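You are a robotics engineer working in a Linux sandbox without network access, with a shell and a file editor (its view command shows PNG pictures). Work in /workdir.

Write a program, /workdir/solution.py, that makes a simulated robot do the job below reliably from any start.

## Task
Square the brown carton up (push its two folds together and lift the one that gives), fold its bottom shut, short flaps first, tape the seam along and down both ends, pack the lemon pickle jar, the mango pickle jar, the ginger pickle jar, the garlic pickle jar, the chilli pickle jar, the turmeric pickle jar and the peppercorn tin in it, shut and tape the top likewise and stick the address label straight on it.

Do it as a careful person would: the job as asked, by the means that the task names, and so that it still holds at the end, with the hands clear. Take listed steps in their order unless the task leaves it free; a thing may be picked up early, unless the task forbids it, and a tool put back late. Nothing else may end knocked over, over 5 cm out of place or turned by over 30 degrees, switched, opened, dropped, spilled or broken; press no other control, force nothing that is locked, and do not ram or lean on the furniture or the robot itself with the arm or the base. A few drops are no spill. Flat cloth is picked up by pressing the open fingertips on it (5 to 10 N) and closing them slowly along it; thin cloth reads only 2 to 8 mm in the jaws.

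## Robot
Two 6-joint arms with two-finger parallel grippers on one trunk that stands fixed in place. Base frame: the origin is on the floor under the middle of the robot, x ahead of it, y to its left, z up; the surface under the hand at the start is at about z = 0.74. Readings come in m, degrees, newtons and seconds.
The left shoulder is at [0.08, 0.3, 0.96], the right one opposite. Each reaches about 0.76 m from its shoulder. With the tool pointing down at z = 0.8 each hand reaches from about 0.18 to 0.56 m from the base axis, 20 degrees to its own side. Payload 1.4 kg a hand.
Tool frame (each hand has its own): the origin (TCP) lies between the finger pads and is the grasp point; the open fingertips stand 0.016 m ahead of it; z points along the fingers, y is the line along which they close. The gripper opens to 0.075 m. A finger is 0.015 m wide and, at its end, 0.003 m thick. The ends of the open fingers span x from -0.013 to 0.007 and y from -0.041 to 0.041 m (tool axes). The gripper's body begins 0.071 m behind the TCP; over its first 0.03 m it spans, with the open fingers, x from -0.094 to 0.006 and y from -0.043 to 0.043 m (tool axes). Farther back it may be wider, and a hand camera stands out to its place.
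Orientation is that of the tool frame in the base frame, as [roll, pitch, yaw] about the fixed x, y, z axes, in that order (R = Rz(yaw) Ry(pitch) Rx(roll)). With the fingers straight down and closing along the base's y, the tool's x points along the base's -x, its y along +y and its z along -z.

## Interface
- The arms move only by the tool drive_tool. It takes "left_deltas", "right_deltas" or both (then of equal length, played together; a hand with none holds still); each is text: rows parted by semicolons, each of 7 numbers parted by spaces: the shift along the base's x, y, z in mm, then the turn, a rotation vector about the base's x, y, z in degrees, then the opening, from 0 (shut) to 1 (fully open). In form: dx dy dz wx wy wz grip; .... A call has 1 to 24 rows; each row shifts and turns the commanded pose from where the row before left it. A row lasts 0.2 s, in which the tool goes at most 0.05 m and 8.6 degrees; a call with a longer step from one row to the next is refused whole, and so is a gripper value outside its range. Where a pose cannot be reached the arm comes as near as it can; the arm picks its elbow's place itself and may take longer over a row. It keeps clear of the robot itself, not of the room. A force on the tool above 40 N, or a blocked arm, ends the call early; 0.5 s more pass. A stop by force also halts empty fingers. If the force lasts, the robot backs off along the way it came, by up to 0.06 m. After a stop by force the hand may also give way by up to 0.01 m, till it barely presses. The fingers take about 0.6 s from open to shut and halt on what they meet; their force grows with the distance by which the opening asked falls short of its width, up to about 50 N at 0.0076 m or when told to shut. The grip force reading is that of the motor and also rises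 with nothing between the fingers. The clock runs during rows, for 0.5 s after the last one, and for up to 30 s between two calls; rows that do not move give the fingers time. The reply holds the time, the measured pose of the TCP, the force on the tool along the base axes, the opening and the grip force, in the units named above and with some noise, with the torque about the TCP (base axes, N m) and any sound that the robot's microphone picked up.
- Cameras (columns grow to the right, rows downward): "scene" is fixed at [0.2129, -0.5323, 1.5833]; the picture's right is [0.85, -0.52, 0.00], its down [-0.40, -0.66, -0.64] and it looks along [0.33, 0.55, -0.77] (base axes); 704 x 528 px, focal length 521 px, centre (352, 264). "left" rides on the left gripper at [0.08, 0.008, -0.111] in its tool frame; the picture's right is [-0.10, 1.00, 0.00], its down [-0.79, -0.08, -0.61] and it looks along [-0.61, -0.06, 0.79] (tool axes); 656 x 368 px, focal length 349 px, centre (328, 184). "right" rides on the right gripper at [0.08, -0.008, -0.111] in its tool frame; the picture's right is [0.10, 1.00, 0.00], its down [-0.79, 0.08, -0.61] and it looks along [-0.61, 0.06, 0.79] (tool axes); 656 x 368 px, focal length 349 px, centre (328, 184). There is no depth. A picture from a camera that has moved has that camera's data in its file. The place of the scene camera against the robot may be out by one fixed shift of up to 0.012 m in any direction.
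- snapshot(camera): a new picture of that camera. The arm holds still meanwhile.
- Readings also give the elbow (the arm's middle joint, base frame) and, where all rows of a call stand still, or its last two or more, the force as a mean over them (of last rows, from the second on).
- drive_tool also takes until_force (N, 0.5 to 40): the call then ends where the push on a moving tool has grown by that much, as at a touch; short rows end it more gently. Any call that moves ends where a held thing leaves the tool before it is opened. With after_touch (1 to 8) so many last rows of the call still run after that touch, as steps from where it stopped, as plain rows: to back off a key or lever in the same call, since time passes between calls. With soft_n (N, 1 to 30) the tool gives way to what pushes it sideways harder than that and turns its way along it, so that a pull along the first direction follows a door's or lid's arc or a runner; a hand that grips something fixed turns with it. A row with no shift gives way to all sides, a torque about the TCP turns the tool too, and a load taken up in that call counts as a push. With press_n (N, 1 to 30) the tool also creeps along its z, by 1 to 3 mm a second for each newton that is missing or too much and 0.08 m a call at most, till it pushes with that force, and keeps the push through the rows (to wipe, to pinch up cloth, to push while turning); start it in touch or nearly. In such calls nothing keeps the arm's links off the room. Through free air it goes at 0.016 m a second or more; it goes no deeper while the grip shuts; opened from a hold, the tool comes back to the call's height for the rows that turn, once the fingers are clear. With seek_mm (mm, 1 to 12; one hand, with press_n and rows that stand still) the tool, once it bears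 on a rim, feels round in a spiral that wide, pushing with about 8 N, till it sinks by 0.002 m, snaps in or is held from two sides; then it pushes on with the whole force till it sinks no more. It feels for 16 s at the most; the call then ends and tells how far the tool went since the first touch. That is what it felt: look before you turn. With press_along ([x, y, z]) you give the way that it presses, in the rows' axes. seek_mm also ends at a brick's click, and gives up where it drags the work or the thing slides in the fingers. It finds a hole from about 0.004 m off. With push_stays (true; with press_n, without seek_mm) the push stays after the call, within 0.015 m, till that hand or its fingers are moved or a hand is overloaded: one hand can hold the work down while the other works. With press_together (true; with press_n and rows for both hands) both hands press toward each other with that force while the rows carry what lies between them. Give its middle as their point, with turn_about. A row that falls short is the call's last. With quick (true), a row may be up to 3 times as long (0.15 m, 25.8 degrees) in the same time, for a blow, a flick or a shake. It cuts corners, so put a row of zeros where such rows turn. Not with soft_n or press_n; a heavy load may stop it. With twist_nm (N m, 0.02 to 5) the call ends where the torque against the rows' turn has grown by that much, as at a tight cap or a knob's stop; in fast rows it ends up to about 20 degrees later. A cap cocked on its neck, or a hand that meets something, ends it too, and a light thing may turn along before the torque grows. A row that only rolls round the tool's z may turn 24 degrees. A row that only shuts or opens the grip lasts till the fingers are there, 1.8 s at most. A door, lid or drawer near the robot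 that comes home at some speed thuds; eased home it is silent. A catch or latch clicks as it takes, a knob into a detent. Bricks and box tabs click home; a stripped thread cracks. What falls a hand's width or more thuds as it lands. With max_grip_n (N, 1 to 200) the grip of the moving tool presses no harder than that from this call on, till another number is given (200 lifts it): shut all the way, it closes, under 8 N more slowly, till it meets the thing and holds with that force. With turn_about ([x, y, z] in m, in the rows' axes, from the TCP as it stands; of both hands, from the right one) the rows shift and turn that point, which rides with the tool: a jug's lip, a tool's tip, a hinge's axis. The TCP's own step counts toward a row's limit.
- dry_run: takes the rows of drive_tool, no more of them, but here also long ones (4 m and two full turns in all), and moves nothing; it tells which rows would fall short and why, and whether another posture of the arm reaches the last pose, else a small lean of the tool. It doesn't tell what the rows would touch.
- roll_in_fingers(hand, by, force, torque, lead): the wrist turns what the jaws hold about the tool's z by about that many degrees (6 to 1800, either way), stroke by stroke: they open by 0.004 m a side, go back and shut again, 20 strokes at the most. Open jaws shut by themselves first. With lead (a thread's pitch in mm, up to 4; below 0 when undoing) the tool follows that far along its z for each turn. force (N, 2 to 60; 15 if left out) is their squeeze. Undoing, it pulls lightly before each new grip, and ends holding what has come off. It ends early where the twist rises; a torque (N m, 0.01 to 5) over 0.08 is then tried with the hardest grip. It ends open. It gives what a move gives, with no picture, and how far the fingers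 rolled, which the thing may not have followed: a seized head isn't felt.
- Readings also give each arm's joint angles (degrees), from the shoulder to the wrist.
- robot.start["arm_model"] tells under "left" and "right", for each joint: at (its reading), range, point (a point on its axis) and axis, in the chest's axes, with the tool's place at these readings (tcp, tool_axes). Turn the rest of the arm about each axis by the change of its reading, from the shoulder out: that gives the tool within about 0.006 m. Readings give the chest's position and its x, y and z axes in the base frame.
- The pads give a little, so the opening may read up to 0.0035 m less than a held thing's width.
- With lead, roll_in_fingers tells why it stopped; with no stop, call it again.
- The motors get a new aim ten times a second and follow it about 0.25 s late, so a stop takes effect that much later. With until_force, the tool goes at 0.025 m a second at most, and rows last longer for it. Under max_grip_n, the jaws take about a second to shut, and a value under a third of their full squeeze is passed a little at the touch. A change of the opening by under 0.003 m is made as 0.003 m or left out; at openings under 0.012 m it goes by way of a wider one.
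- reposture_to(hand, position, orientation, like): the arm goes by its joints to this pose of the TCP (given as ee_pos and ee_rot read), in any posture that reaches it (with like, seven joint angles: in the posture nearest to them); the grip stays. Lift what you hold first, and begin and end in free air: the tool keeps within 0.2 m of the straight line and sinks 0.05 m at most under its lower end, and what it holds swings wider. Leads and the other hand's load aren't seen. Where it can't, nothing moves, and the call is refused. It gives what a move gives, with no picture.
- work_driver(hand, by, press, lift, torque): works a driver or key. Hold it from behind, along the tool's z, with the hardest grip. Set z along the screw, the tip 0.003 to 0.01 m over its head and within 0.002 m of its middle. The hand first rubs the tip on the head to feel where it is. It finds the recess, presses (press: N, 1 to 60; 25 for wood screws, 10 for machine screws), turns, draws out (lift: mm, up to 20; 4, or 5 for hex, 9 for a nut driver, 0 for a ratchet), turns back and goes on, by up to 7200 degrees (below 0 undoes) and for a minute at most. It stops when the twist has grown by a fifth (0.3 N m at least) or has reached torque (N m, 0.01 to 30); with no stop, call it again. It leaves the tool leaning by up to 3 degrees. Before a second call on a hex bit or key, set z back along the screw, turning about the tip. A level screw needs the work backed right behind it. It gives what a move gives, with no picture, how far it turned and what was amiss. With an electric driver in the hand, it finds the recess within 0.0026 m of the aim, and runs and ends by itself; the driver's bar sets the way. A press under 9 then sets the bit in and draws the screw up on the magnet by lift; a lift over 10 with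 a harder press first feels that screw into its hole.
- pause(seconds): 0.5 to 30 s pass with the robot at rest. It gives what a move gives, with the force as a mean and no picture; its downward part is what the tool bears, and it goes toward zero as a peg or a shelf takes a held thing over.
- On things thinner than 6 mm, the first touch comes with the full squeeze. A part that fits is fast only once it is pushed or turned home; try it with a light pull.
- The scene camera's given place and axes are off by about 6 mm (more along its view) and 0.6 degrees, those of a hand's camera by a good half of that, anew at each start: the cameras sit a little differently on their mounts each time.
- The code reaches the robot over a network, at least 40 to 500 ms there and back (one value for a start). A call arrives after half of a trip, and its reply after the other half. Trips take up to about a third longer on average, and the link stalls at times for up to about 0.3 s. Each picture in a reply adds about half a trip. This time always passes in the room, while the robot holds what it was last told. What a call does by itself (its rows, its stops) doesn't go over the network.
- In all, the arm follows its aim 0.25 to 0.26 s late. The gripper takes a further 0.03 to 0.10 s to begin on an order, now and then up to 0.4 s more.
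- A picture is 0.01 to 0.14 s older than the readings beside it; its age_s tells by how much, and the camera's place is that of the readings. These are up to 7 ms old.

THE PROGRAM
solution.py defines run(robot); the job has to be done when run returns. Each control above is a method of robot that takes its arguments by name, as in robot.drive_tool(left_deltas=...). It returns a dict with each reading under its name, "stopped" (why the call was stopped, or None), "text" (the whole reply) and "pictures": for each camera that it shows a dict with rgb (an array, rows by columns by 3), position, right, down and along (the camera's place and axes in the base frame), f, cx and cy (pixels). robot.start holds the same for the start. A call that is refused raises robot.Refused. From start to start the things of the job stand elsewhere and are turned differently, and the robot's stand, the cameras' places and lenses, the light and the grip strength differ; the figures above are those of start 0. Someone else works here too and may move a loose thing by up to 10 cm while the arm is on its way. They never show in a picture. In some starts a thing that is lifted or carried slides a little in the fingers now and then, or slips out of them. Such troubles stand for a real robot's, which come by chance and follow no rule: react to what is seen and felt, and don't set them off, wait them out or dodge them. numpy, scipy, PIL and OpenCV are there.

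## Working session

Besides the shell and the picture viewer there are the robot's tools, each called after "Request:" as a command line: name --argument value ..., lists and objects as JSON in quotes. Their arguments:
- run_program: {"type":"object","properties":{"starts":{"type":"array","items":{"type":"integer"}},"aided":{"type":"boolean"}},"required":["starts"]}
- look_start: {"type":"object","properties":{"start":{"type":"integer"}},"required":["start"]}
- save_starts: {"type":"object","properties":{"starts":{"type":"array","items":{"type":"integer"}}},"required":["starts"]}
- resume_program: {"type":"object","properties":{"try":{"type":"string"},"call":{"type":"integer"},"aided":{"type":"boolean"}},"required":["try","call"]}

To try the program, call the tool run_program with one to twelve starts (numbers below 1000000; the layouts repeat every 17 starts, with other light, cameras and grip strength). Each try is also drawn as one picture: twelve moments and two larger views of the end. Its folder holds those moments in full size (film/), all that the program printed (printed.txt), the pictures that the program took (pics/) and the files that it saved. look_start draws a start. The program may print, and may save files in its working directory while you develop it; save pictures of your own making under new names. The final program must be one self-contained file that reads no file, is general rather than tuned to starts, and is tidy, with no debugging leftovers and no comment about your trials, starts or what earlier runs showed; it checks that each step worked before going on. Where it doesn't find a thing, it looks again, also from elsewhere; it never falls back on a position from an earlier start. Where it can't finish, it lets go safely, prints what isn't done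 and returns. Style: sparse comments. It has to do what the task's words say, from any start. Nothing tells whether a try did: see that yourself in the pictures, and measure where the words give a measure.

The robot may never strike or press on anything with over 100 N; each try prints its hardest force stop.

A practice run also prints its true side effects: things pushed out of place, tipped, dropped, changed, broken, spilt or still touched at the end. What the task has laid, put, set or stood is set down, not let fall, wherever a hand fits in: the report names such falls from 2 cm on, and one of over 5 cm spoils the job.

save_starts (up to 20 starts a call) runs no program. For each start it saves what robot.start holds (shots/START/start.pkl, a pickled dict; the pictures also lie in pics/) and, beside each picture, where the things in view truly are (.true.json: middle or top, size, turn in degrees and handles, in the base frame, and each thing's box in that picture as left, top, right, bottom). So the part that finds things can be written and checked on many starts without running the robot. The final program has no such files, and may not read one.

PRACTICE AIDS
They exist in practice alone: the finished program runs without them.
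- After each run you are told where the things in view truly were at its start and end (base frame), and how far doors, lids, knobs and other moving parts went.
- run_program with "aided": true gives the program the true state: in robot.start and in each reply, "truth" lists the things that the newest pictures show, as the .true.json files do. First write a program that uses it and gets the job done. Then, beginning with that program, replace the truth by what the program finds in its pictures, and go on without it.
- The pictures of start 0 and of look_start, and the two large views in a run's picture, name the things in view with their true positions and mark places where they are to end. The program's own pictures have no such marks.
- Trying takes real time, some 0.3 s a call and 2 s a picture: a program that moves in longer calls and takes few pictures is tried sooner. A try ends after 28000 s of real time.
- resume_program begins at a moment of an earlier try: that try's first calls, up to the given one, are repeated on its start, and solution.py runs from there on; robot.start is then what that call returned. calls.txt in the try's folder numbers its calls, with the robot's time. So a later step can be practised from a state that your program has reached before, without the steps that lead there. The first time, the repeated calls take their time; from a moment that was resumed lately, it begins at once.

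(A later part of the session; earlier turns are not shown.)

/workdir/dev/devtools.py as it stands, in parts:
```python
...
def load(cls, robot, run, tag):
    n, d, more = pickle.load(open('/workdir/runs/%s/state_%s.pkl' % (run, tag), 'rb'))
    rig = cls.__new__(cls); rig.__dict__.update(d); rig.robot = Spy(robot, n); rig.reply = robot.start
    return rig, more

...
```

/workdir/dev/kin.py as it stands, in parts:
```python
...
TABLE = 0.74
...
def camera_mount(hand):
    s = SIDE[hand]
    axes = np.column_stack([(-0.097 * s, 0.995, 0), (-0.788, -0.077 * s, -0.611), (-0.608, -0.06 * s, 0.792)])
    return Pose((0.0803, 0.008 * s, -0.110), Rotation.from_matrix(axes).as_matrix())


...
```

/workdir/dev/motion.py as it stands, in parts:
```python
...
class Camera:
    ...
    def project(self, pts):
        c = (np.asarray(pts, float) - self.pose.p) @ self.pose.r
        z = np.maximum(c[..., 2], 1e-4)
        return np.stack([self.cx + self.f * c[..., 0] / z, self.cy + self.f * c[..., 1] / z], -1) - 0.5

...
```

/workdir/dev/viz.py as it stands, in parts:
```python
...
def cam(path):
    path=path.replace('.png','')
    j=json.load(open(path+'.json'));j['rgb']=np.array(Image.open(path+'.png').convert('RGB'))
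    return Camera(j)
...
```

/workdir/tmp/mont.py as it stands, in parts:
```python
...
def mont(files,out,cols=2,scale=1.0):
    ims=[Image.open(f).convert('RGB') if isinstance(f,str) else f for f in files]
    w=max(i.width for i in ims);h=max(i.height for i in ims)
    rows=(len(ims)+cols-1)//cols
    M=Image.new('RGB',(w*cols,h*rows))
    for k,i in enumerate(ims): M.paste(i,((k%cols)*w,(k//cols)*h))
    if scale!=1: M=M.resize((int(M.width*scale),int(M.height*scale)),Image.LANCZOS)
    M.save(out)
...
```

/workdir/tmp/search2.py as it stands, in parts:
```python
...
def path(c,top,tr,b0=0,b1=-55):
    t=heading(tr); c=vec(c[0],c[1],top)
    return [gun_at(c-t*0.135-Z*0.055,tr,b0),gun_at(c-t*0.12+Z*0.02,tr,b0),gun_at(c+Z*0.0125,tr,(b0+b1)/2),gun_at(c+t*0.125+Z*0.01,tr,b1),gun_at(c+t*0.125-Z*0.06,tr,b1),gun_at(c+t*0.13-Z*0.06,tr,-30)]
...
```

Request:
run_program --starts '[17]' --aided true

```text
start 17: the program ran to its end; ended at 60 s after 37 calls; force stops 0; side effects: none; picture: runs/078_start17/film.png
truly, at the start (base frame, m): brown carton middle [0.401, 0.014, 0.742], turned -78.0 degrees; lemon pickle jar middle [0.308, 0.204, 0.775], turned 126.0 degrees; brown carton inside top [0.36, 0.005, 0.824], turned -78.0 degrees; mango pickle jar middle [0.564, 0.45, 0.775], turned 49.0 degrees; ginger pickle jar middle [0.432, 0.452, 0.775], turned 179.0 degrees; garlic pickle jar middle [0.304, 0.289, 0.775], turned 35.0 degrees; chilli pickle jar middle [0.623, 0.077, 0.775], turned -30.0 degrees; turmeric pickle jar middle [0.412, 0.331, 0.775], turned 7.0 degrees; peppercorn tin middle [0.55, 0.165, 0.766], turned -175.0 degrees; address label middle [0.766, -0.304, 0.815], turned -66.0 degrees; brown carton left bottom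 flap middle [0.312, 0.026, 0.748], turned to 0.0 degrees (shut 90.0, open 0.0); brown carton front bottom flap middle [0.315, -0.004, 0.742], turned to -0.0 degrees (shut 90.0, open 0.0); brown carton left wall middle [0.395, 0.044, 0.748], turned to 2.0 degrees (shut 90.0, open 0.0); brown carton back bottom flap middle [0.349, -0.161, 0.751], turned to 0.0 degrees (shut 90.0, open 0.0); brown carton right bottom flap middle [0.359, -0.189, 0.745], turned to -0.0 degrees (shut 90.0, open 0.0); brown carton back wall middle [0.435, -0.142, 0.751], turned to 178.0 degrees (shut 90.0, open 0.0)
truly, at the end (base frame, m): brown carton middle [0.401, 0.014, 0.742], turned -78.0 degrees; lemon pickle jar middle [0.308, 0.204, 0.775], turned 126.0 degrees; brown carton inside top [0.36, 0.005, 0.824], turned -78.0 degrees; mango pickle jar middle [0.564, 0.45, 0.775], turned 49.0 degrees; ginger pickle jar middle [0.432, 0.452, 0.775], turned 179.0 degrees; garlic pickle jar middle [0.304, 0.289, 0.775], turned 35.0 degrees; chilli pickle jar middle [0.623, 0.077, 0.775], turned -30.0 degrees; turmeric pickle jar middle [0.412, 0.331, 0.775], turned 7.0 degrees; peppercorn tin middle [0.55, 0.165, 0.766], turned -175.0 degrees; address label middle [0.766, -0.304, 0.815], turned -66.0 degrees; slatted press cage middle [0.345, -0.65, 0.768], turned -90.0 degrees; lemon half middle [0.435, -0.585, 0.757], turned -90.0 degrees; lemon coaster middle [0.435, -0.585, 0.743], turned -90.0 degrees; ribbed drain disc middle [0.425, -0.69, 0.746], turned -90.0 degrees; red tape gun middle [0.433, -0.37, 0.769], turned 0.0 degrees; wooden plunger middle [0.525, -0.635, 0.765], turned -90.0 degrees
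truly, parts that move: brown carton left bottom flap turns from 90 (shut) to 0 (open) degrees: 0 at the start, 0 to 0 on the way, 0 at the end; brown carton front bottom flap turns from 90 (shut) to 0 (open) degrees: -0 at the start, -0 to -0 on the way, -0 at the end; brown carton left wall turns from 90 (shut) to 0 (open) degrees: 2 at the start, 2 to 2 on the way, 2 at the end; brown carton back bottom flap turns from 90 (shut) to 0 (open) degrees: 0 at the start, 0 to 0 on the way, 0 at the end; brown carton right bottom flap turns from 90 (shut) to 0 (open) degrees: -0 at the start, -0 to -0 on the way, -0 at the end; brown carton back wall turns from 90 (shut) to 0 (open) degrees: 178 at the start, 178 to 178 on the way, 178 at the end; brown carton left top flap turns from 90 (shut) to 0 (open) degrees: 0 at the start, 0 to 0 on the way, 0 at the end; brown carton front top flap turns from 90 (shut) to 0 (open) degrees: -0 at the start, -0 to -0 on the way, -0 at the end
real 82.88923382759094 02:45:10
```

Request:
run_program --starts '[18,22,28,31,33]' --aided true

```text
start 18: the program ran to its end; ended at 52 s after 36 calls; force stops 0; side effects: none; picture: runs/079_start18/film.png
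truly, at the start (base frame, m): brown carton middle [0.396, -0.011, 0.742], turned -100.0 degrees; lemon pickle jar middle [0.498, 0.161, 0.775], turned 104.0 degrees; brown carton inside top [0.354, -0.003, 0.823], turned -100.0 degrees; mango pickle jar middle [0.265, 0.215, 0.775], turned 162.0 degrees; ginger pickle jar middle [0.386, 0.178, 0.775], turned -117.0 degrees; garlic pickle jar middle [0.505, 0.296, 0.775], turned 149.0 degrees; chilli pickle jar middle [0.585, 0.089, 0.775], turned -107.0 degrees; turmeric pickle jar middle [0.619, 0.296, 0.775], turned 59.0 degrees; peppercorn tin middle [0.579, -0.012, 0.766], turned 5.0 degrees; address label middle [0.649, -0.354, 0.815], turned -66.0 degrees; brown carton back bottom flap middle [0.28, -0.152, 0.751], turned to 0.0 degrees (shut 90.0, open 0.0); brown carton front bottom flap middle [0.308, 0.005, 0.742], turned to 0.0 degrees (shut 90.0, open 0.0); brown carton left bottom flap middle [0.318, 0.034, 0.748], turned to 0.0 degrees (shut 90.0, open 0.0); brown carton right bottom flap middle [0.278, -0.182, 0.745], turned to -0.0 degrees (shut 90.0, open 0.0); brown carton back wall middle [0.367, -0.168, 0.751], turned to 178.0 degrees (shut 90.0, open 0.0); brown carton left wall middle [0.401, 0.019, 0.748], turned to 2.0 degrees (shut 90.0, open 0.0)
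truly, at the end (base frame, m): brown carton middle [0.396, -0.011, 0.742], turned -100.0 degrees; lemon pickle jar middle [0.498, 0.161, 0.775], turned 104.0 degrees; brown carton inside top [0.354, -0.003, 0.823], turned -100.0 degrees; mango pickle jar middle [0.265, 0.215, 0.775], turned 162.0 degrees; ginger pickle jar middle [0.386, 0.178, 0.775], turned -117.0 degrees; garlic pickle jar middle [0.505, 0.296, 0.775], turned 149.0 degrees; chilli pickle jar middle [0.585, 0.089, 0.775], turned -107.0 degrees; turmeric pickle jar middle [0.619, 0.296, 0.775], turned 59.0 degrees; peppercorn tin middle [0.579, -0.012, 0.766], turned 5.0 degrees; address label middle [0.649, -0.354, 0.815], turned -66.0 degrees; slatted press cage middle [0.295, -0.7, 0.768], turned -90.0 degrees; lemon half middle [0.385, -0.635, 0.757], turned -90.0 degrees; lemon coaster middle [0.385, -0.635, 0.743], turned -90.0 degrees; red tape gun middle [0.383, -0.42, 0.769], turned 0.0 degrees; ribbed drain disc middle [0.375, -0.74, 0.746], turned -90.0 degrees; wooden plunger middle [0.475, -0.685, 0.765], turned -90.0 degrees
truly, parts that move: brown carton back bottom flap turns from 90 (shut) to 0 (open) degrees: 0 at the start, 0 to 0 on the way, 0 at the end; brown carton front bottom flap turns from 90 (shut) to 0 (open) degrees: 0 at the start, 0 to 0 on the way, 0 at the end; brown carton left bottom flap turns from 90 (shut) to 0 (open) degrees: 0 at the start, 0 to 0 on the way, 0 at the end; brown carton right bottom flap turns from 90 (shut) to 0 (open) degrees: -0 at the start, -0 to -0 on the way, -0 at the end; brown carton back wall turns from 90 (shut) to 0 (open) degrees: 178 at the start, 178 to 178 on the way, 178 at the end; brown carton left wall turns from 90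 (shut) to 0 (open) degrees: 2 at the start, 2 to 2 on the way, 2 at the end; brown carton right wall turns from 90 (shut) to 0 (open) degrees: 2 at the start, 2 to 2 on the way, 2 at the end; brown carton left top flap turns from 90 (shut) to 0 (open) degrees: 0 at the start, 0 to 0 on the way, 0 at the end
real 83.19941091537476 02:47:27

start 22: the program ran to its end; ended at 75 s after 36 calls; force stops 0; side effects: none; picture: runs/079_start22/film.png
truly, at the start (base frame, m): brown carton middle [0.403, 0.038, 0.742], turned -69.0 degrees; lemon pickle jar middle [0.436, 0.296, 0.775], turned 19.0 degrees; brown carton inside top [0.363, 0.023, 0.823], turned -69.0 degrees; mango pickle jar middle [0.353, 0.232, 0.775], turned -27.0 degrees; ginger pickle jar middle [0.298, 0.366, 0.775], turned 144.0 degrees; garlic pickle jar middle [0.646, 0.294, 0.775], turned 17.0 degrees; chilli pickle jar middle [0.469, 0.209, 0.775], turned -118.0 degrees; turmeric pickle jar middle [0.403, 0.408, 0.775], turned -31.0 degrees; peppercorn tin middle [0.62, 0.145, 0.766], turned -84.0 degrees; address label middle [0.678, -0.339, 0.815], turned -119.0 degrees; brown carton left bottom flap middle [0.313, 0.035, 0.748], turned to 0.0 degrees (shut 90.0, open 0.0); brown carton front bottom flap middle [0.32, 0.006, 0.742], turned to 0.0 degrees (shut 90.0, open 0.0); brown carton left wall middle [0.392, 0.066, 0.748], turned to 2.0 degrees (shut 90.0, open 0.0); brown carton back bottom flap middle [0.378, -0.143, 0.751], turned to 0.0 degrees (shut 90.0, open 0.0); brown carton right bottom flap middle [0.393, -0.17, 0.745], turned to -0.0 degrees (shut 90.0, open 0.0); brown carton back wall middle [0.461, -0.111, 0.751], turned to 178.0 degrees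 (shut 90.0, open 0.0)
truly, at the end (base frame, m): lemon pickle jar middle [0.436, 0.296, 0.775], turned 19.0 degrees; brown carton inside top [0.363, 0.023, 0.823], turned -69.0 degrees; mango pickle jar middle [0.353, 0.232, 0.775], turned -27.0 degrees; ginger pickle jar middle [0.298, 0.366, 0.775], turned 144.0 degrees; garlic pickle jar middle [0.646, 0.294, 0.775], turned 17.0 degrees; chilli pickle jar middle [0.469, 0.209, 0.775], turned -118.0 degrees; turmeric pickle jar middle [0.403, 0.408, 0.775], turned -31.0 degrees; peppercorn tin middle [0.62, 0.145, 0.766], turned -84.0 degrees; address label middle [0.678, -0.339, 0.815], turned -119.0 degrees; slatted press cage middle [0.345, -0.65, 0.768], turned -90.0 degrees; lemon half middle [0.435, -0.585, 0.757], turned -90.0 degrees; lemon coaster middle [0.435, -0.585, 0.743], turned -90.0 degrees; ribbed drain disc middle [0.425, -0.69, 0.746], turned -90.0 degrees; red tape gun middle [0.433, -0.37, 0.769], turned 0.0 degrees; brown carton left wall middle [0.392, 0.066, 0.748], turned to 2.0 degrees (shut 90.0, open 0.0); wooden plunger middle [0.525, -0.635, 0.765], turned -90.0 degrees
truly, parts that move: brown carton left bottom flap turns from 90 (shut) to 0 (open) degrees: 0 at the start, 0 to 0 on the way, 0 at the end; brown carton front bottom flap turns from 90 (shut) to 0 (open) degrees: 0 at the start, 0 to 0 on the way, 0 at the end; brown carton left wall turns from 90 (shut) to 0 (open) degrees: 2 at the start, 2 to 2 on the way, 2 at the end; brown carton back bottom flap turns from 90 (shut) to 0 (open) degrees: 0 at the start, 0 to 0 on the way, 0 at the end; brown carton right bottom flap turns from 90 (shut) to 0 (open) degrees: -0 at the start, -0 to -0 on the way, -0 at the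 end; brown carton back wall turns from 90 (shut) to 0 (open) degrees: 178 at the start, 178 to 178 on the way, 178 at the end; brown carton left top flap turns from 90 (shut) to 0 (open) degrees: 0 at the start, 0 to 0 on the way, 0 at the end; brown carton front top flap turns from 90 (shut) to 0 (open) degrees: 0 at the start, 0 to 0 on the way, 0 at the end
real 103.60698699951172 02:47:49

start 28: the program ran to its end; ended at 69 s after 37 calls; force stops 0; side effects: none; picture: runs/079_start28/film.png
truly, at the start (base frame, m): lemon pickle jar middle [0.309, 0.192, 0.775], turned -137.0 degrees; brown carton inside top [0.434, 0.013, 0.824], turned -101.0 degrees; mango pickle jar middle [0.397, 0.37, 0.775], turned -34.0 degrees; ginger pickle jar middle [0.48, 0.359, 0.775], turned 13.0 degrees; garlic pickle jar middle [0.606, 0.123, 0.775], turned -96.0 degrees; chilli pickle jar middle [0.637, -0.006, 0.775], turned 4.0 degrees; turmeric pickle jar middle [0.67, 0.308, 0.775], turned -163.0 degrees; peppercorn tin middle [0.465, 0.23, 0.766], turned 60.0 degrees; address label middle [0.646, -0.319, 0.815], turned -100.0 degrees; brown carton back bottom flap middle [0.359, -0.135, 0.751], turned to 0.0 degrees (shut 90.0, open 0.0); brown carton right bottom flap middle [0.357, -0.166, 0.745], turned to -0.0 degrees (shut 90.0, open 0.0); brown carton front bottom flap middle [0.388, 0.022, 0.742], turned to -0.0 degrees (shut 90.0, open 0.0); brown carton left bottom flap middle [0.397, 0.051, 0.748], turned to 0.0 degrees (shut 90.0, open 0.0); brown carton back wall middle [0.446, -0.152, 0.751], turned to 178.0 degrees (shut 90.0, open 0.0); brown carton right wall middle [0.441, -0.181, 0.745], turned to 2.0 degrees (shut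 90.0, open 0.0); brown carton left wall middle [0.481, 0.035, 0.748], turned to 2.0 degrees (shut 90.0, open 0.0)
truly, at the end (base frame, m): lemon pickle jar middle [0.309, 0.192, 0.775], turned -137.0 degrees; brown carton inside top [0.434, 0.013, 0.824], turned -101.0 degrees; mango pickle jar middle [0.397, 0.37, 0.775], turned -34.0 degrees; ginger pickle jar middle [0.48, 0.359, 0.775], turned 13.0 degrees; garlic pickle jar middle [0.606, 0.123, 0.775], turned -96.0 degrees; chilli pickle jar middle [0.637, -0.006, 0.775], turned 4.0 degrees; turmeric pickle jar middle [0.67, 0.308, 0.775], turned -163.0 degrees; peppercorn tin middle [0.465, 0.23, 0.766], turned 60.0 degrees; address label middle [0.646, -0.319, 0.815], turned -100.0 degrees; slatted press cage middle [0.345, -0.7, 0.768], turned -90.0 degrees; lemon half middle [0.435, -0.635, 0.757], turned -90.0 degrees; lemon coaster middle [0.435, -0.635, 0.743], turned -90.0 degrees; red tape gun middle [0.434, -0.42, 0.769], turned 0.0 degrees; ribbed drain disc middle [0.425, -0.74, 0.746], turned -90.0 degrees; brown carton left bottom flap middle [0.397, 0.051, 0.748], turned to 0.0 degrees (shut 90.0, open 0.0); wooden plunger middle [0.525, -0.685, 0.765], turned -90.0 degrees
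truly, parts that move: brown carton back bottom flap turns from 90 (shut) to 0 (open) degrees: 0 at the start, 0 to 0 on the way, 0 at the end; brown carton right bottom flap turns from 90 (shut) to 0 (open) degrees: -0 at the start, -0 to -0 on the way, -0 at the end; brown carton front bottom flap turns from 90 (shut) to 0 (open) degrees: -0 at the start, -0 to -0 on the way, -0 at the end; brown carton left bottom flap turns from 90 (shut) to 0 (open) degrees: 0 at the start, 0 to 0 on the way, 0 at the end; brown carton back wall turns from 90 (shut) to 0 (open) degrees: 178 at the start, 178 to 178 on the way, 178 at the end; brown carton right wall turns from 90 (shut) to 0 (open) degrees: 2 at the start, 2 to 2 on the way, 2 at the end; brown carton left wall turns from 90 (shut) to 0 (open) degrees: 2 at the start, 2 to 2 on the way, 2 at the end; brown carton left top flap turns from 90 (shut) to 0 (open) degrees: 0 at the start, 0 to 0 on the way, 0 at the end
real 102.33219623565674 02:47:44

start 31: the program ran to its end; ended at 55 s after 36 calls; force stops 0; side effects: none; picture: runs/079_start31/film.png
truly, at the start (base frame, m): brown carton middle [0.385, 0.06, 0.742], turned -59.0 degrees; lemon pickle jar middle [0.442, 0.264, 0.775], turned 56.0 degrees; brown carton inside top [0.349, 0.038, 0.823], turned -59.0 degrees; mango pickle jar middle [0.442, 0.372, 0.775], turned 156.0 degrees; ginger pickle jar middle [0.332, 0.242, 0.775], turned 112.0 degrees; garlic pickle jar middle [0.573, 0.392, 0.775], turned -70.0 degrees; chilli pickle jar middle [0.537, 0.306, 0.775], turned 110.0 degrees; turmeric pickle jar middle [0.302, 0.32, 0.775], turned 3.0 degrees; peppercorn tin middle [0.582, 0.077, 0.766], turned -100.0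 degrees; address label middle [0.679, -0.308, 0.815], turned -76.0 degrees; brown carton left bottom flap middle [0.297, 0.041, 0.748], turned to 0.0 degrees (shut 90.0, open 0.0); brown carton front bottom flap middle [0.309, 0.013, 0.742], turned to 0.0 degrees (shut 90.0, open 0.0); brown carton left wall middle [0.369, 0.085, 0.748], turned to 2.0 degrees (shut 90.0, open 0.0); brown carton back bottom flap middle [0.393, -0.123, 0.751], turned to 0.0 degrees (shut 90.0, open 0.0); brown carton right bottom flap middle [0.412, -0.147, 0.745], turned to -0.0 degrees (shut 90.0, open 0.0); brown carton back wall middle [0.469, -0.077, 0.751], turned to 178.0 degrees (shut 90.0, open 0.0)
truly, at the end (base frame, m): lemon pickle jar middle [0.442, 0.264, 0.775], turned 56.0 degrees; brown carton inside top [0.349, 0.038, 0.823], turned -59.0 degrees; mango pickle jar middle [0.442, 0.372, 0.775], turned 156.0 degrees; ginger pickle jar middle [0.332, 0.242, 0.775], turned 112.0 degrees; garlic pickle jar middle [0.573, 0.392, 0.775], turned -70.0 degrees; chilli pickle jar middle [0.537, 0.306, 0.775], turned 110.0 degrees; turmeric pickle jar middle [0.302, 0.32, 0.775], turned 3.0 degrees; peppercorn tin middle [0.582, 0.077, 0.766], turned -100.0 degrees; address label middle [0.679, -0.308, 0.815], turned -76.0 degrees; slatted press cage middle [0.345, -0.65, 0.768], turned -90.0 degrees; lemon half middle [0.435, -0.585, 0.757], turned -90.0 degrees; lemon coaster middle [0.435, -0.585, 0.743], turned -90.0 degrees; ribbed drain disc middle [0.425, -0.69, 0.746], turned -90.0 degrees; juice cup middle [0.365, -0.78, 0.758], turned -90.0 degrees; brown carton left top flap middle [0.442, 0.13, 0.748], turned to 0.0 degrees (shut 90.0, open 0.0); red tape gun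 middle [0.433, -0.37, 0.769], turned 0.0 degrees
truly, parts that move: brown carton left bottom flap turns from 90 (shut) to 0 (open) degrees: 0 at the start, 0 to 0 on the way, 0 at the end; brown carton front bottom flap turns from 90 (shut) to 0 (open) degrees: 0 at the start, 0 to 0 on the way, 0 at the end; brown carton left wall turns from 90 (shut) to 0 (open) degrees: 2 at the start, 2 to 2 on the way, 2 at the end; brown carton back bottom flap turns from 90 (shut) to 0 (open) degrees: 0 at the start, 0 to 0 on the way, 0 at the end; brown carton right bottom flap turns from 90 (shut) to 0 (open) degrees: -0 at the start, -0 to -0 on the way, -0 at the end; brown carton back wall turns from 90 (shut) to 0 (open) degrees: 178 at the start, 178 to 178 on the way, 178 at the end; brown carton left top flap turns from 90 (shut) to 0 (open) degrees: 0 at the start, 0 to 0 on the way, 0 at the end; brown carton front top flap turns from 90 (shut) to 0 (open) degrees: 0 at the start, 0 to 0 on the way, 0 at the end
real 76.89721488952637 02:47:58

start 33: the program ran to its end; ended at 75 s after 36 calls; force stops 0; side effects: none; picture: runs/079_start33/film.png
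truly, at the start (base frame, m): brown carton middle [0.485, 0.03, 0.742], turned -90.0 degrees; lemon pickle jar middle [0.614, 0.384, 0.775], turned -97.0 degrees; brown carton inside top [0.443, 0.03, 0.823], turned -90.0 degrees; mango pickle jar middle [0.659, 0.267, 0.775], turned -32.0 degrees; ginger pickle jar middle [0.664, 0.148, 0.775], turned 95.0 degrees; garlic pickle jar middle [0.4, 0.392, 0.775], turned -12.0 degrees; chilli pickle jar middle [0.47, 0.221, 0.775], turned 180.0 degrees; turmeric pickle jar middle [0.373, 0.186, 0.775], turned 87.0 degrees; peppercorn tin middle [0.652, -0.042, 0.766], turned -121.0 degrees; address label middle [0.7, -0.31, 0.815], turned -90.0 degrees; brown carton back bottom flap middle [0.396, -0.13, 0.751], turned to 0.0 degrees (shut 90.0, open 0.0); brown carton front bottom flap middle [0.396, 0.03, 0.742], turned to 0.0 degrees (shut 90.0, open 0.0); brown carton right bottom flap middle [0.4, -0.16, 0.745], turned to -0.0 degrees (shut 90.0, open 0.0); brown carton left bottom flap middle [0.4, 0.06, 0.748], turned to 0.0 degrees (shut 90.0, open 0.0); brown carton back wall middle [0.485, -0.13, 0.751], turned to 178.0 degrees (shut 90.0, open 0.0); brown carton right wall middle [0.485, -0.16, 0.745], turned to 2.0 degrees (shut 90.0, open 0.0)
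truly, at the end (base frame, m): brown carton middle [0.485, 0.03, 0.742], turned -90.0 degrees; lemon pickle jar middle [0.614, 0.384, 0.775], turned -97.0 degrees; brown carton inside top [0.443, 0.03, 0.823], turned -90.0 degrees; mango pickle jar middle [0.659, 0.267, 0.775], turned -32.0 degrees; ginger pickle jar middle [0.664, 0.148, 0.775], turned 95.0 degrees; garlic pickle jar middle [0.4, 0.392, 0.775], turned -12.0 degrees; chilli pickle jar middle [0.47, 0.221, 0.775], turned 180.0 degrees; turmeric pickle jar middle [0.373, 0.186, 0.775], turned 87.0 degrees; peppercorn tin middle [0.652, -0.042, 0.766], turned -121.0 degrees; address label middle [0.7, -0.31, 0.815], turned -90.0 degrees; slatted press cage middle [0.395, -0.65, 0.768], turned -90.0 degrees; lemon half middle [0.485, -0.585, 0.757], turned -90.0 degrees; lemon coaster middle [0.485, -0.585, 0.743], turned -90.0 degrees; ribbed drain disc middle [0.475, -0.69, 0.746], turned -90.0 degrees; brown carton left bottom flap middle [0.4, 0.06, 0.748], turned to 0.0 degrees (shut 90.0, open 0.0); red tape gun middle [0.483, -0.37, 0.769], turned 0.0 degrees
truly, parts that move: brown carton back bottom flap turns from 90 (shut) to 0 (open) degrees: 0 at the start, 0 to 0 on the way, 0 at the end; brown carton front bottom flap turns from 90 (shut) to 0 (open) degrees: 0 at the start, 0 to 0 on the way, 0 at the end; brown carton right bottom flap turns from 90 (shut) to 0 (open) degrees: -0 at the start, -0 to -0 on the way, -0 at the end; brown carton left bottom flap turns from 90 (shut) to 0 (open) degrees: 0 at the start, 0 to 0 on the way, 0 at the end; brown carton back wall turns from 90 (shut) to 0 (open) degrees: 178 at the start, 178 to 178 on the way, 178 at the end; brown carton right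 wall turns from 90 (shut) to 0 (open) degrees: 2 at the start, 2 to 2 on the way, 2 at the end; brown carton left wall turns from 90 (shut) to 0 (open) degrees: 2 at the start, 2 to 2 on the way, 2 at the end; brown carton left top flap turns from 90 (shut) to 0 (open) degrees: 0 at the start, 0 to 0 on the way, 0 at the end
real 106.47743535041809 02:47:50
```

```bash
cd /workdir; grep -h real runs/079*/printed.txt; ls runs/078_start17/pics; cat tmp/m.sh tmp/mont.py
```

```text
real 83.19941091537476 02:47:27
real 103.60698699951172 02:47:49
real 102.33219623565674 02:47:44
real 76.89721488952637 02:47:58
real 106.47743535041809 02:47:50
000_left.json
000_left.png
000_right.json
000_right.png
000_scene.json
000_scene.png
005_scene.json
005_scene.png
007_left.json
007_left.png
009_left.json
009_left.png
012_left.json
012_left.png
014_left.json
014_left.png
017_left.json
017_left.png
019_left.json
019_left.png
022_left.json
022_left.png
024_left.json
024_left.png
029_right.json
029_right.png
032_right.json
032_right.png
034_right.json
034_right.png
036_right.json
036_right.png
039_right.json
039_right.png
041_right.json
041_right.png
044_right.json
044_right.png
#!/bin/bash
# usage: m.sh run cols scale idx...  (idx = indices into sorted pics excluding 000_)
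run=$(ls -d /workdir/runs/$1*); cols=$2; sc=$3; shift 3
python - "$run" "$cols" "$sc" "$@" <<'P'
import sys,glob
sys.path.insert(0,'/workdir/tmp')
from mont import mont
run=sys.argv[1]
fs=sorted(f for f in glob.glob(run+'/pics/*.png') if '/000_' not in f)
sel=[fs[int(i)] for i in sys.argv[4:] if -len(fs)<=int(i)<len(fs)] or fs
print(len(fs),[f.split('/')[-1] for f in sel])
mont(sel,'/workdir/tmp/m.png',int(sys.argv[2]),float(sys.argv[3]))
P
import sys
from PIL import Image
def mont(files,out,cols=2,scale=1.0):
    ims=[Image.open(f).convert('RGB') if isinstance(f,str) else f for f in files]
    w=max(i.width for i in ims);h=max(i.height for i in ims)
    rows=(len(ims)+cols-1)//cols
    M=Image.new('RGB',(w*cols,h*rows))
    for k,i in enumerate(ims): M.paste(i,((k%cols)*w,(k//cols)*h))
    if scale!=1: M=M.resize((int(M.width*scale),int(M.height*scale)),Image.LANCZOS)
    M.save(out)
if __name__=='__main__':
    mont(sys.argv[4:],sys.argv[1],int(sys.argv[2]),float(sys.argv[3]))
```

```bash
cd /workdir; tmp/m.sh 078 4 0.7
```

```text
16 ['005_scene.png', '007_left.png', '009_left.png', '012_left.png', '014_left.png', '017_left.png', '019_left.png', '022_left.png', '024_left.png', '029_right.png', '032_right.png', '034_right.png', '036_right.png', '039_right.png', '041_right.png', '044_right.png']
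```

View /workdir/tmp/m.png

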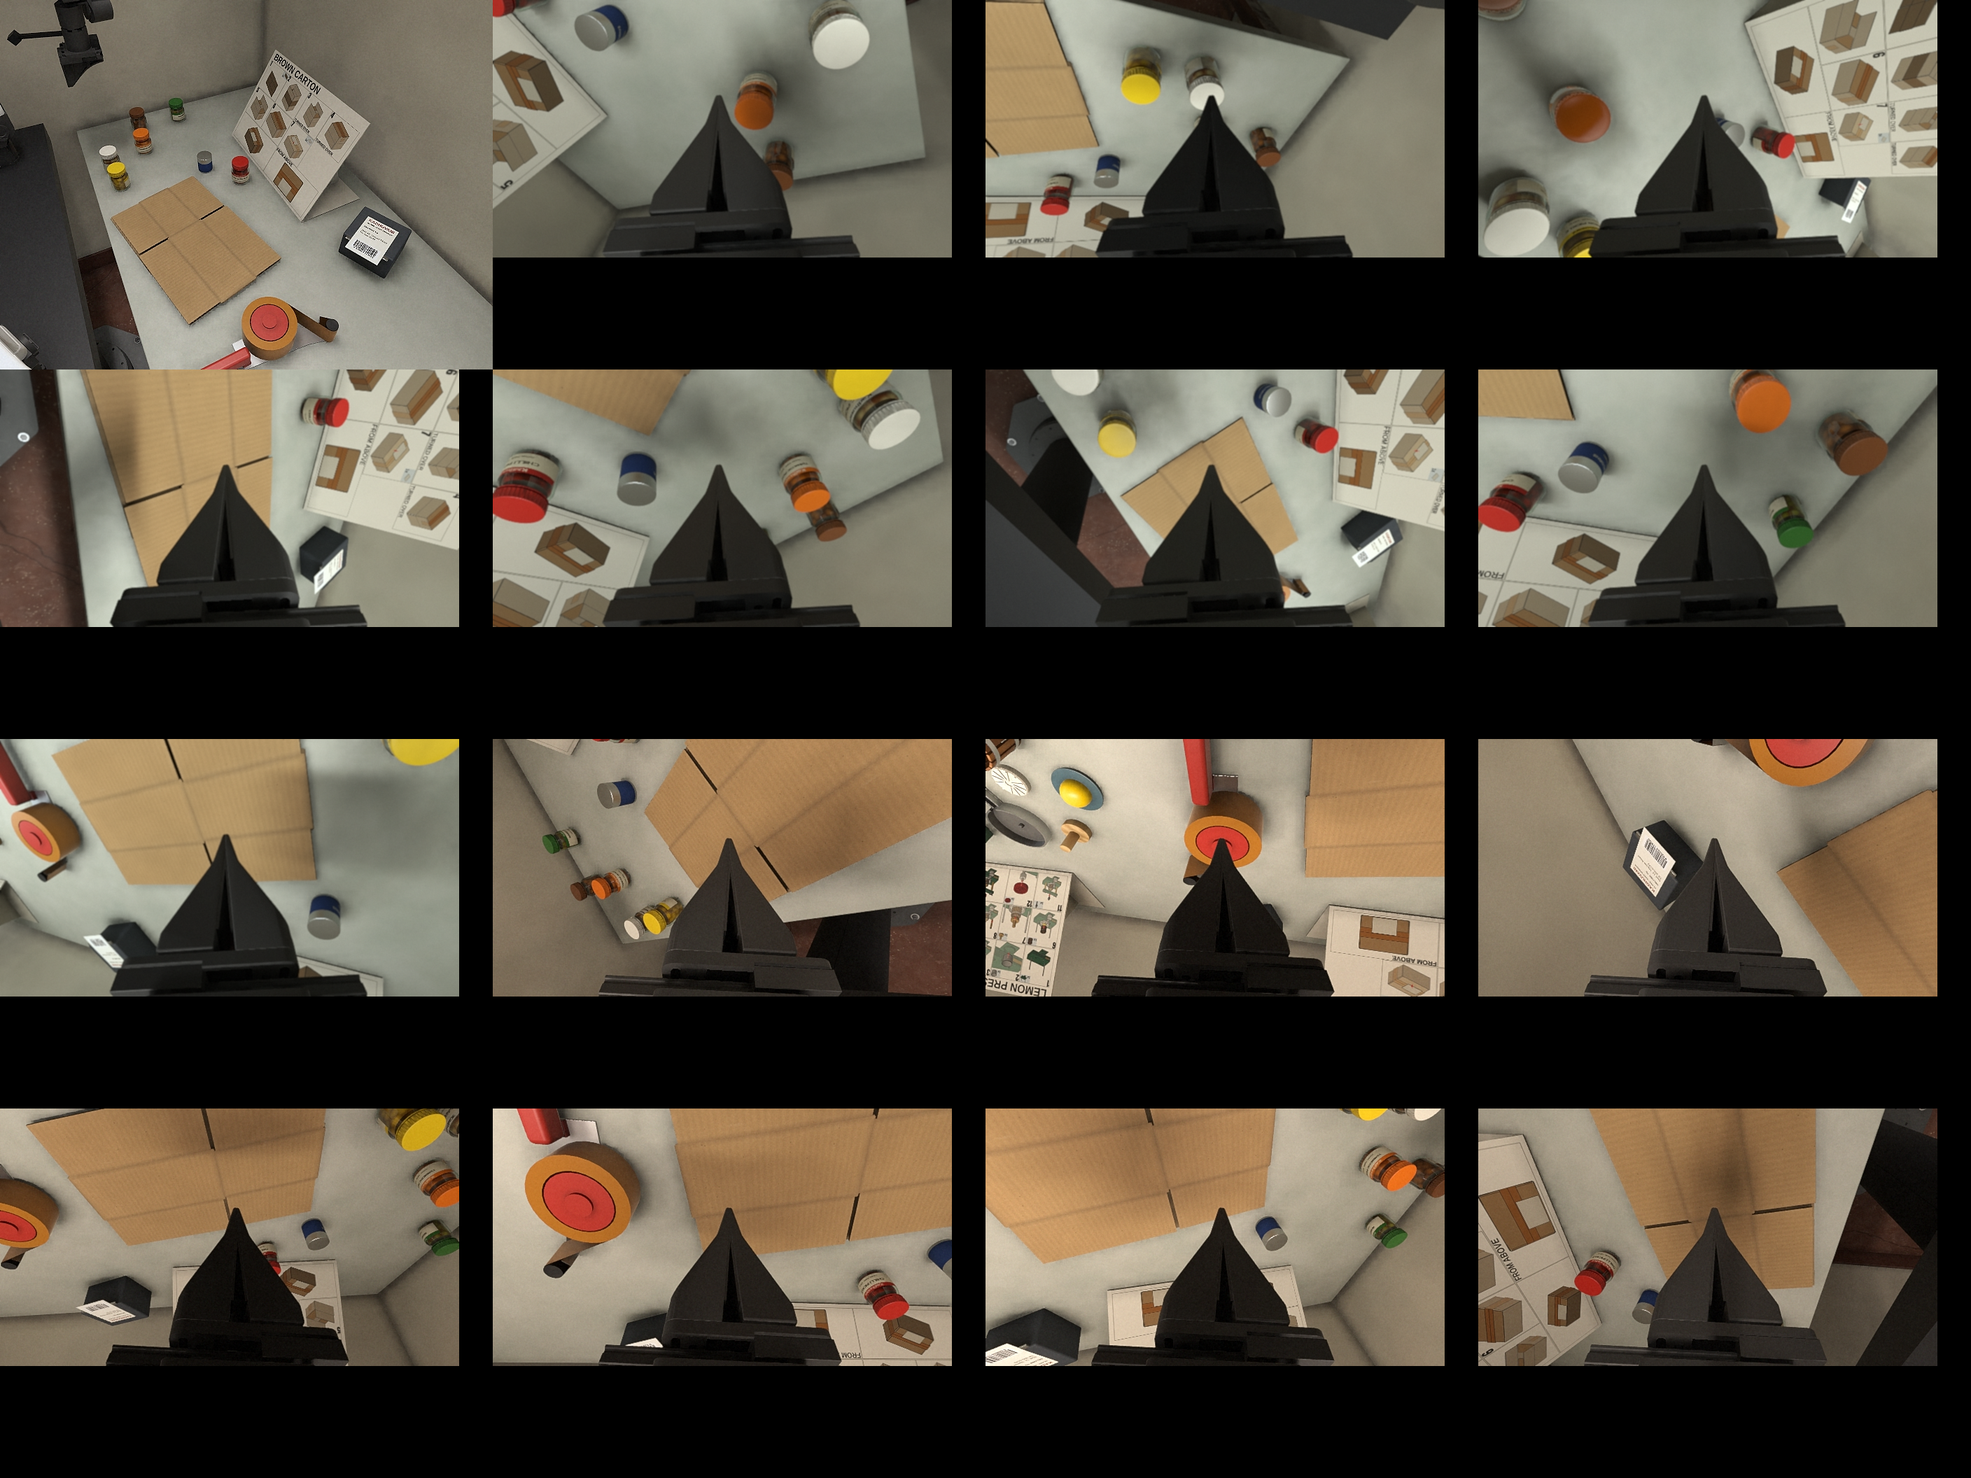

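```bash
cd /workdir; python - <<'P'
import sys,glob
sys.path.insert(0,'tmp')
from mont import mont
fs=[]
for s in (18,22,28,31,33):
    f=sorted(glob.glob('runs/079_start%d/pics/*.png'%s)); f=[x for x in f if '/000_' not in x]
    l=[x for x in f if 'left' in x]; r=[x for x in f if 'right' in x]
    fs+=[l[0],l[4],r[0],r[1]]
mont(fs,'tmp/m.png',4,0.68)
P
```

```text
(no output)
```

View /workdir/tmp/m.png

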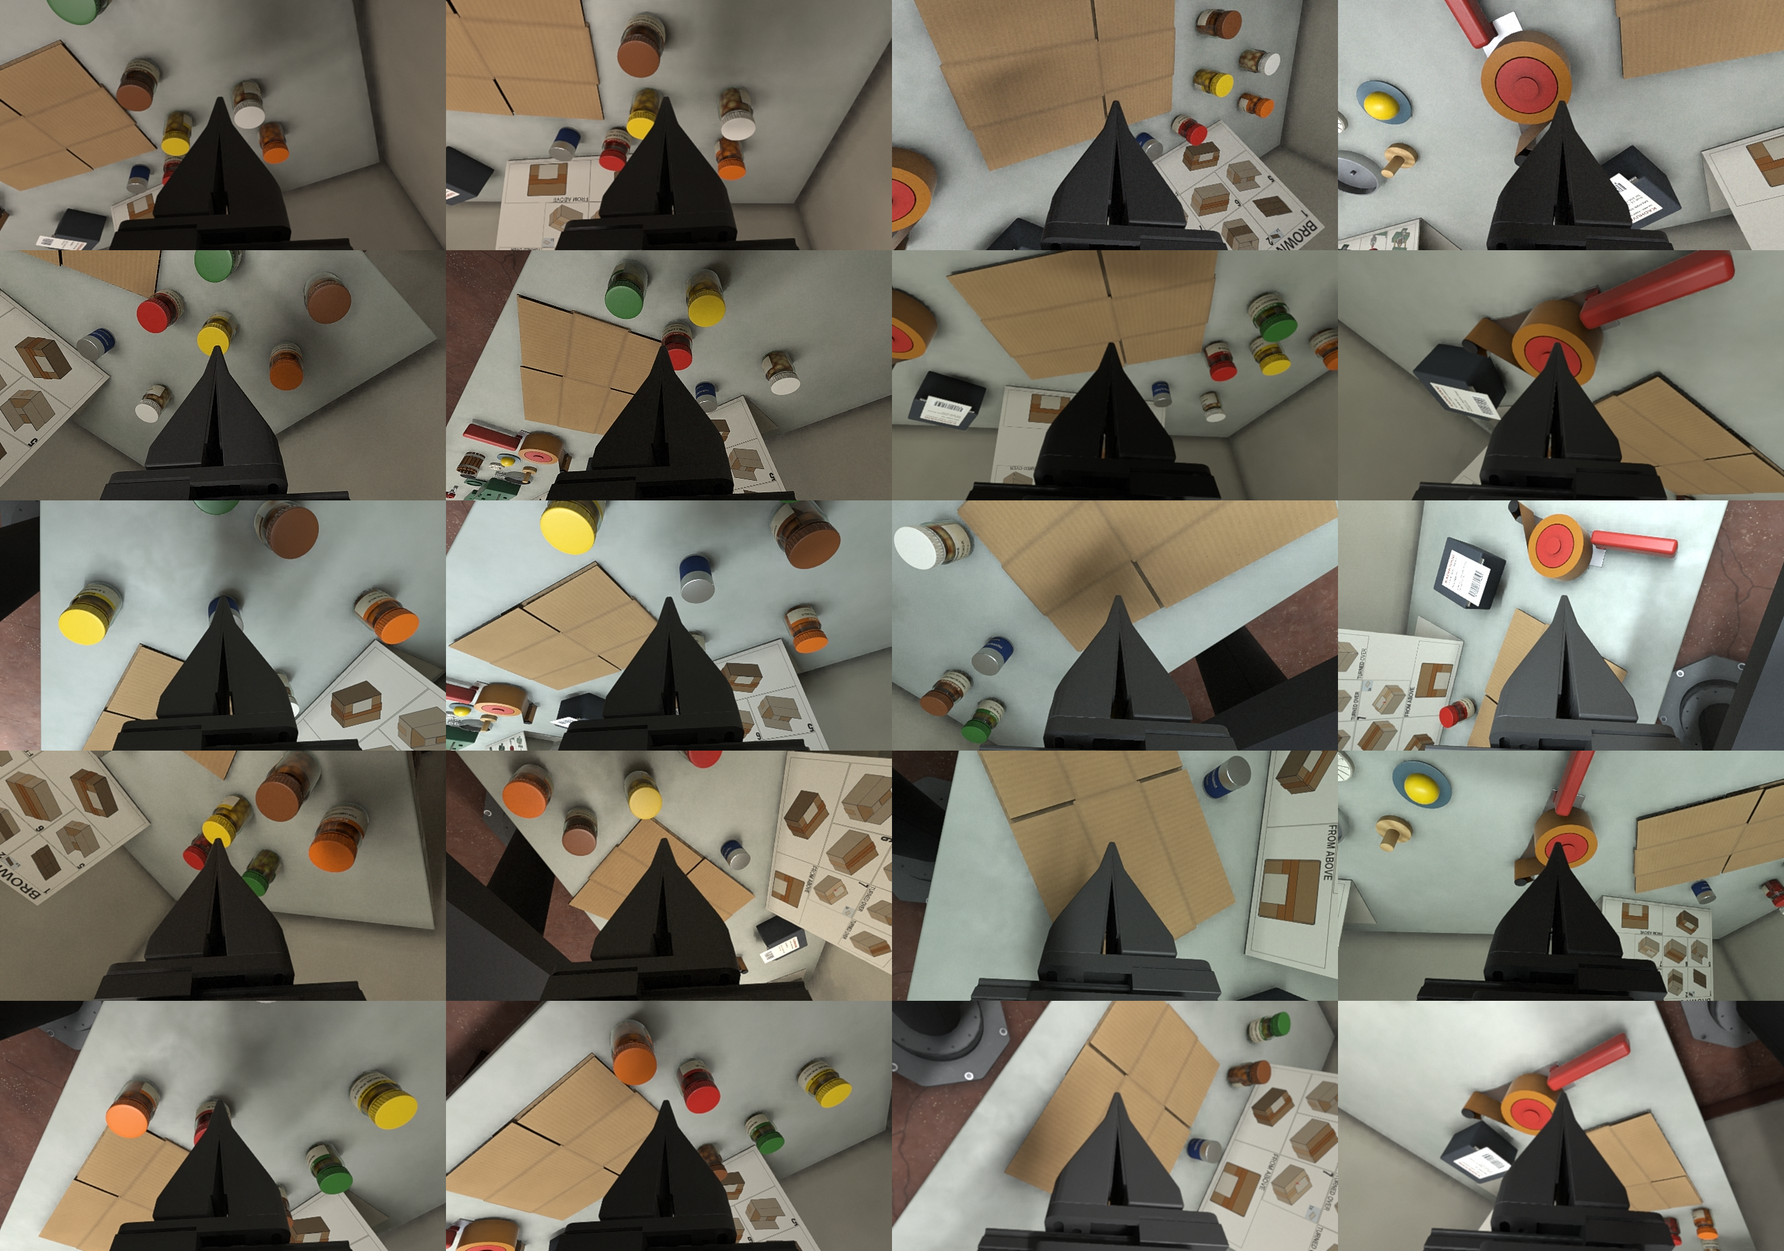

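```bash
cd /workdir; cat > dev/sight.py <<'P'
from motion import *
from shape import *
from scipy import ndimage

JAR_TOP, LID_R = TABLE + 0.07, 0.0235


def sample(image, uv):
    uv = np.asarray(uv, np.float32)
    flat = uv.reshape(-1, uv.shape[-2], 2)
    out = cv2.remap(image, flat[..., 0], flat[..., 1], cv2.INTER_LINEAR, borderMode=cv2.BORDER_CONSTANT)
    return out.reshape(uv.shape[:-1] + image.shape[2:])


def plane(x0, x1, y0, y1, z, step):
    xs, ys = np.meshgrid(np.arange(x0, x1, step), np.arange(y0, y1, step), indexing='ij')
    return np.stack([xs, ys, np.full(xs.shape, z)], -1)


def own_fingers(cam, hand, opening):
    """The part of a hand camera's picture that its own gripper may hide."""
    eye = Camera({'rgb': cam.rgb, 'f': cam.f, 'cx': cam.cx, 'cy': cam.cy, 'right': X, 'down': Y, 'along': Z}, camera_mount(hand))
    mask = np.zeros(cam.rgb.shape[:2], np.uint8)
    outline = ((0.002, 0.008, 0.003), (0.015, 0.014, 0.005), (0.03, 0.023, 0.011), (0.045, 0.035, 0.02), (0.06, 0.052, 0.028), (0.075, 0.08, 0.03))
    for side in (-1, 1):
        rings = [[(x, side * (opening / 2 + y), 0.018 - back) for x in (0.007, -reach) for y in (0, rib)] for back, reach, rib in outline]
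        for a, b in zip(rings, rings[1:]):
            cv2.fillConvexPoly(mask, cv2.convexHull(eye.project(a + b).astype(np.int32)), 1)
    body = [(x, y, z) for x in (0.006, -0.09) for y in (-0.05, 0.05) for z in (-0.058, -0.09)]
    cv2.fillConvexPoly(mask, cv2.convexHull(eye.project(body).astype(np.int32)), 1)
    return mask
P
python - <<'P'
import sys,glob
sys.path.insert(0,'dev')
from viz import *
from sight import *
ims=[]
for f,w in (('runs/079_start28/pics/000_left.png',0.075),('runs/079_start28/pics/000_right.png',0.075),(sorted(glob.glob('runs/079_start28/pics/*right.png'))[2],0),(sorted(glob.glob('runs/079_start33/pics/*right.png'))[1],0),(sorted(glob.glob('runs/078_start17/pics/*left.png'))[5],0),('runs/079_start33/pics/000_right.png',0.075)):
    c=cam(f); m=own_fingers(c,L if 'left' in f else R,w)
    im=(255*(c.rgb/255.)**0.6).astype(np.uint8); cs,_=cv2.findContours(m,cv2.RETR_LIST,cv2.CHAIN_APPROX_NONE); cv2.drawContours(im,cs,-1,(0,255,0),1); ims.append(Image.fromarray(im)); print(c.f,c.rgb.shape)
mont(ims,'tmp/m.png',2,1)
P
python - <<'P'
import json
j=json.load(open('/workdir/shots/0/pics/000_scene.true.json'))
for t in (j if isinstance(j,list) else j['things']):
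    if 'flap' not in t['name'] and 'wall' not in t['name'] and ('jar' not in t['name'] or 'lemon' in t['name']): print(t)
P
```

```text
348.7 (368, 656, 3)
348.7 (368, 656, 3)
348.7 (368, 656, 3)
348.7 (368, 656, 3)
348.7 (368, 656, 3)
348.7 (368, 656, 3)
{'name': 'brown carton', 'centre': [0.401, 0.014, 0.742], 'size': [0.22, 0.096, 0.004], 'yaw': -78.0, 'tilt': 0, 'foot_top_z': [0.74, 0.744]}
{'name': 'lemon pickle jar', 'centre': [0.308, 0.204, 0.775], 'size': [0.05, 0.05, 0.07], 'yaw': 126.0, 'tilt': 0, 'foot_top_z': [0.74, 0.81]}
{'name': 'brown carton inside', 'top': [0.36, 0.005, 0.824], 'size': [0.208, 0.148], 'yaw': -78.0}
{'name': 'peppercorn tin', 'centre': [0.55, 0.165, 0.766], 'size': [0.043, 0.043, 0.052], 'yaw': -175.0, 'tilt': 0, 'foot_top_z': [0.74, 0.792], 'box': [313, 217, 334, 248]}
{'name': 'address label', 'centre': [0.766, -0.304, 0.815], 'size': [0.076, 0.114, 0.0], 'yaw': -66.0, 'tilt': 0, 'foot_top_z': [0.814, 0.816], 'box': [531, 304, 598, 373]}
```

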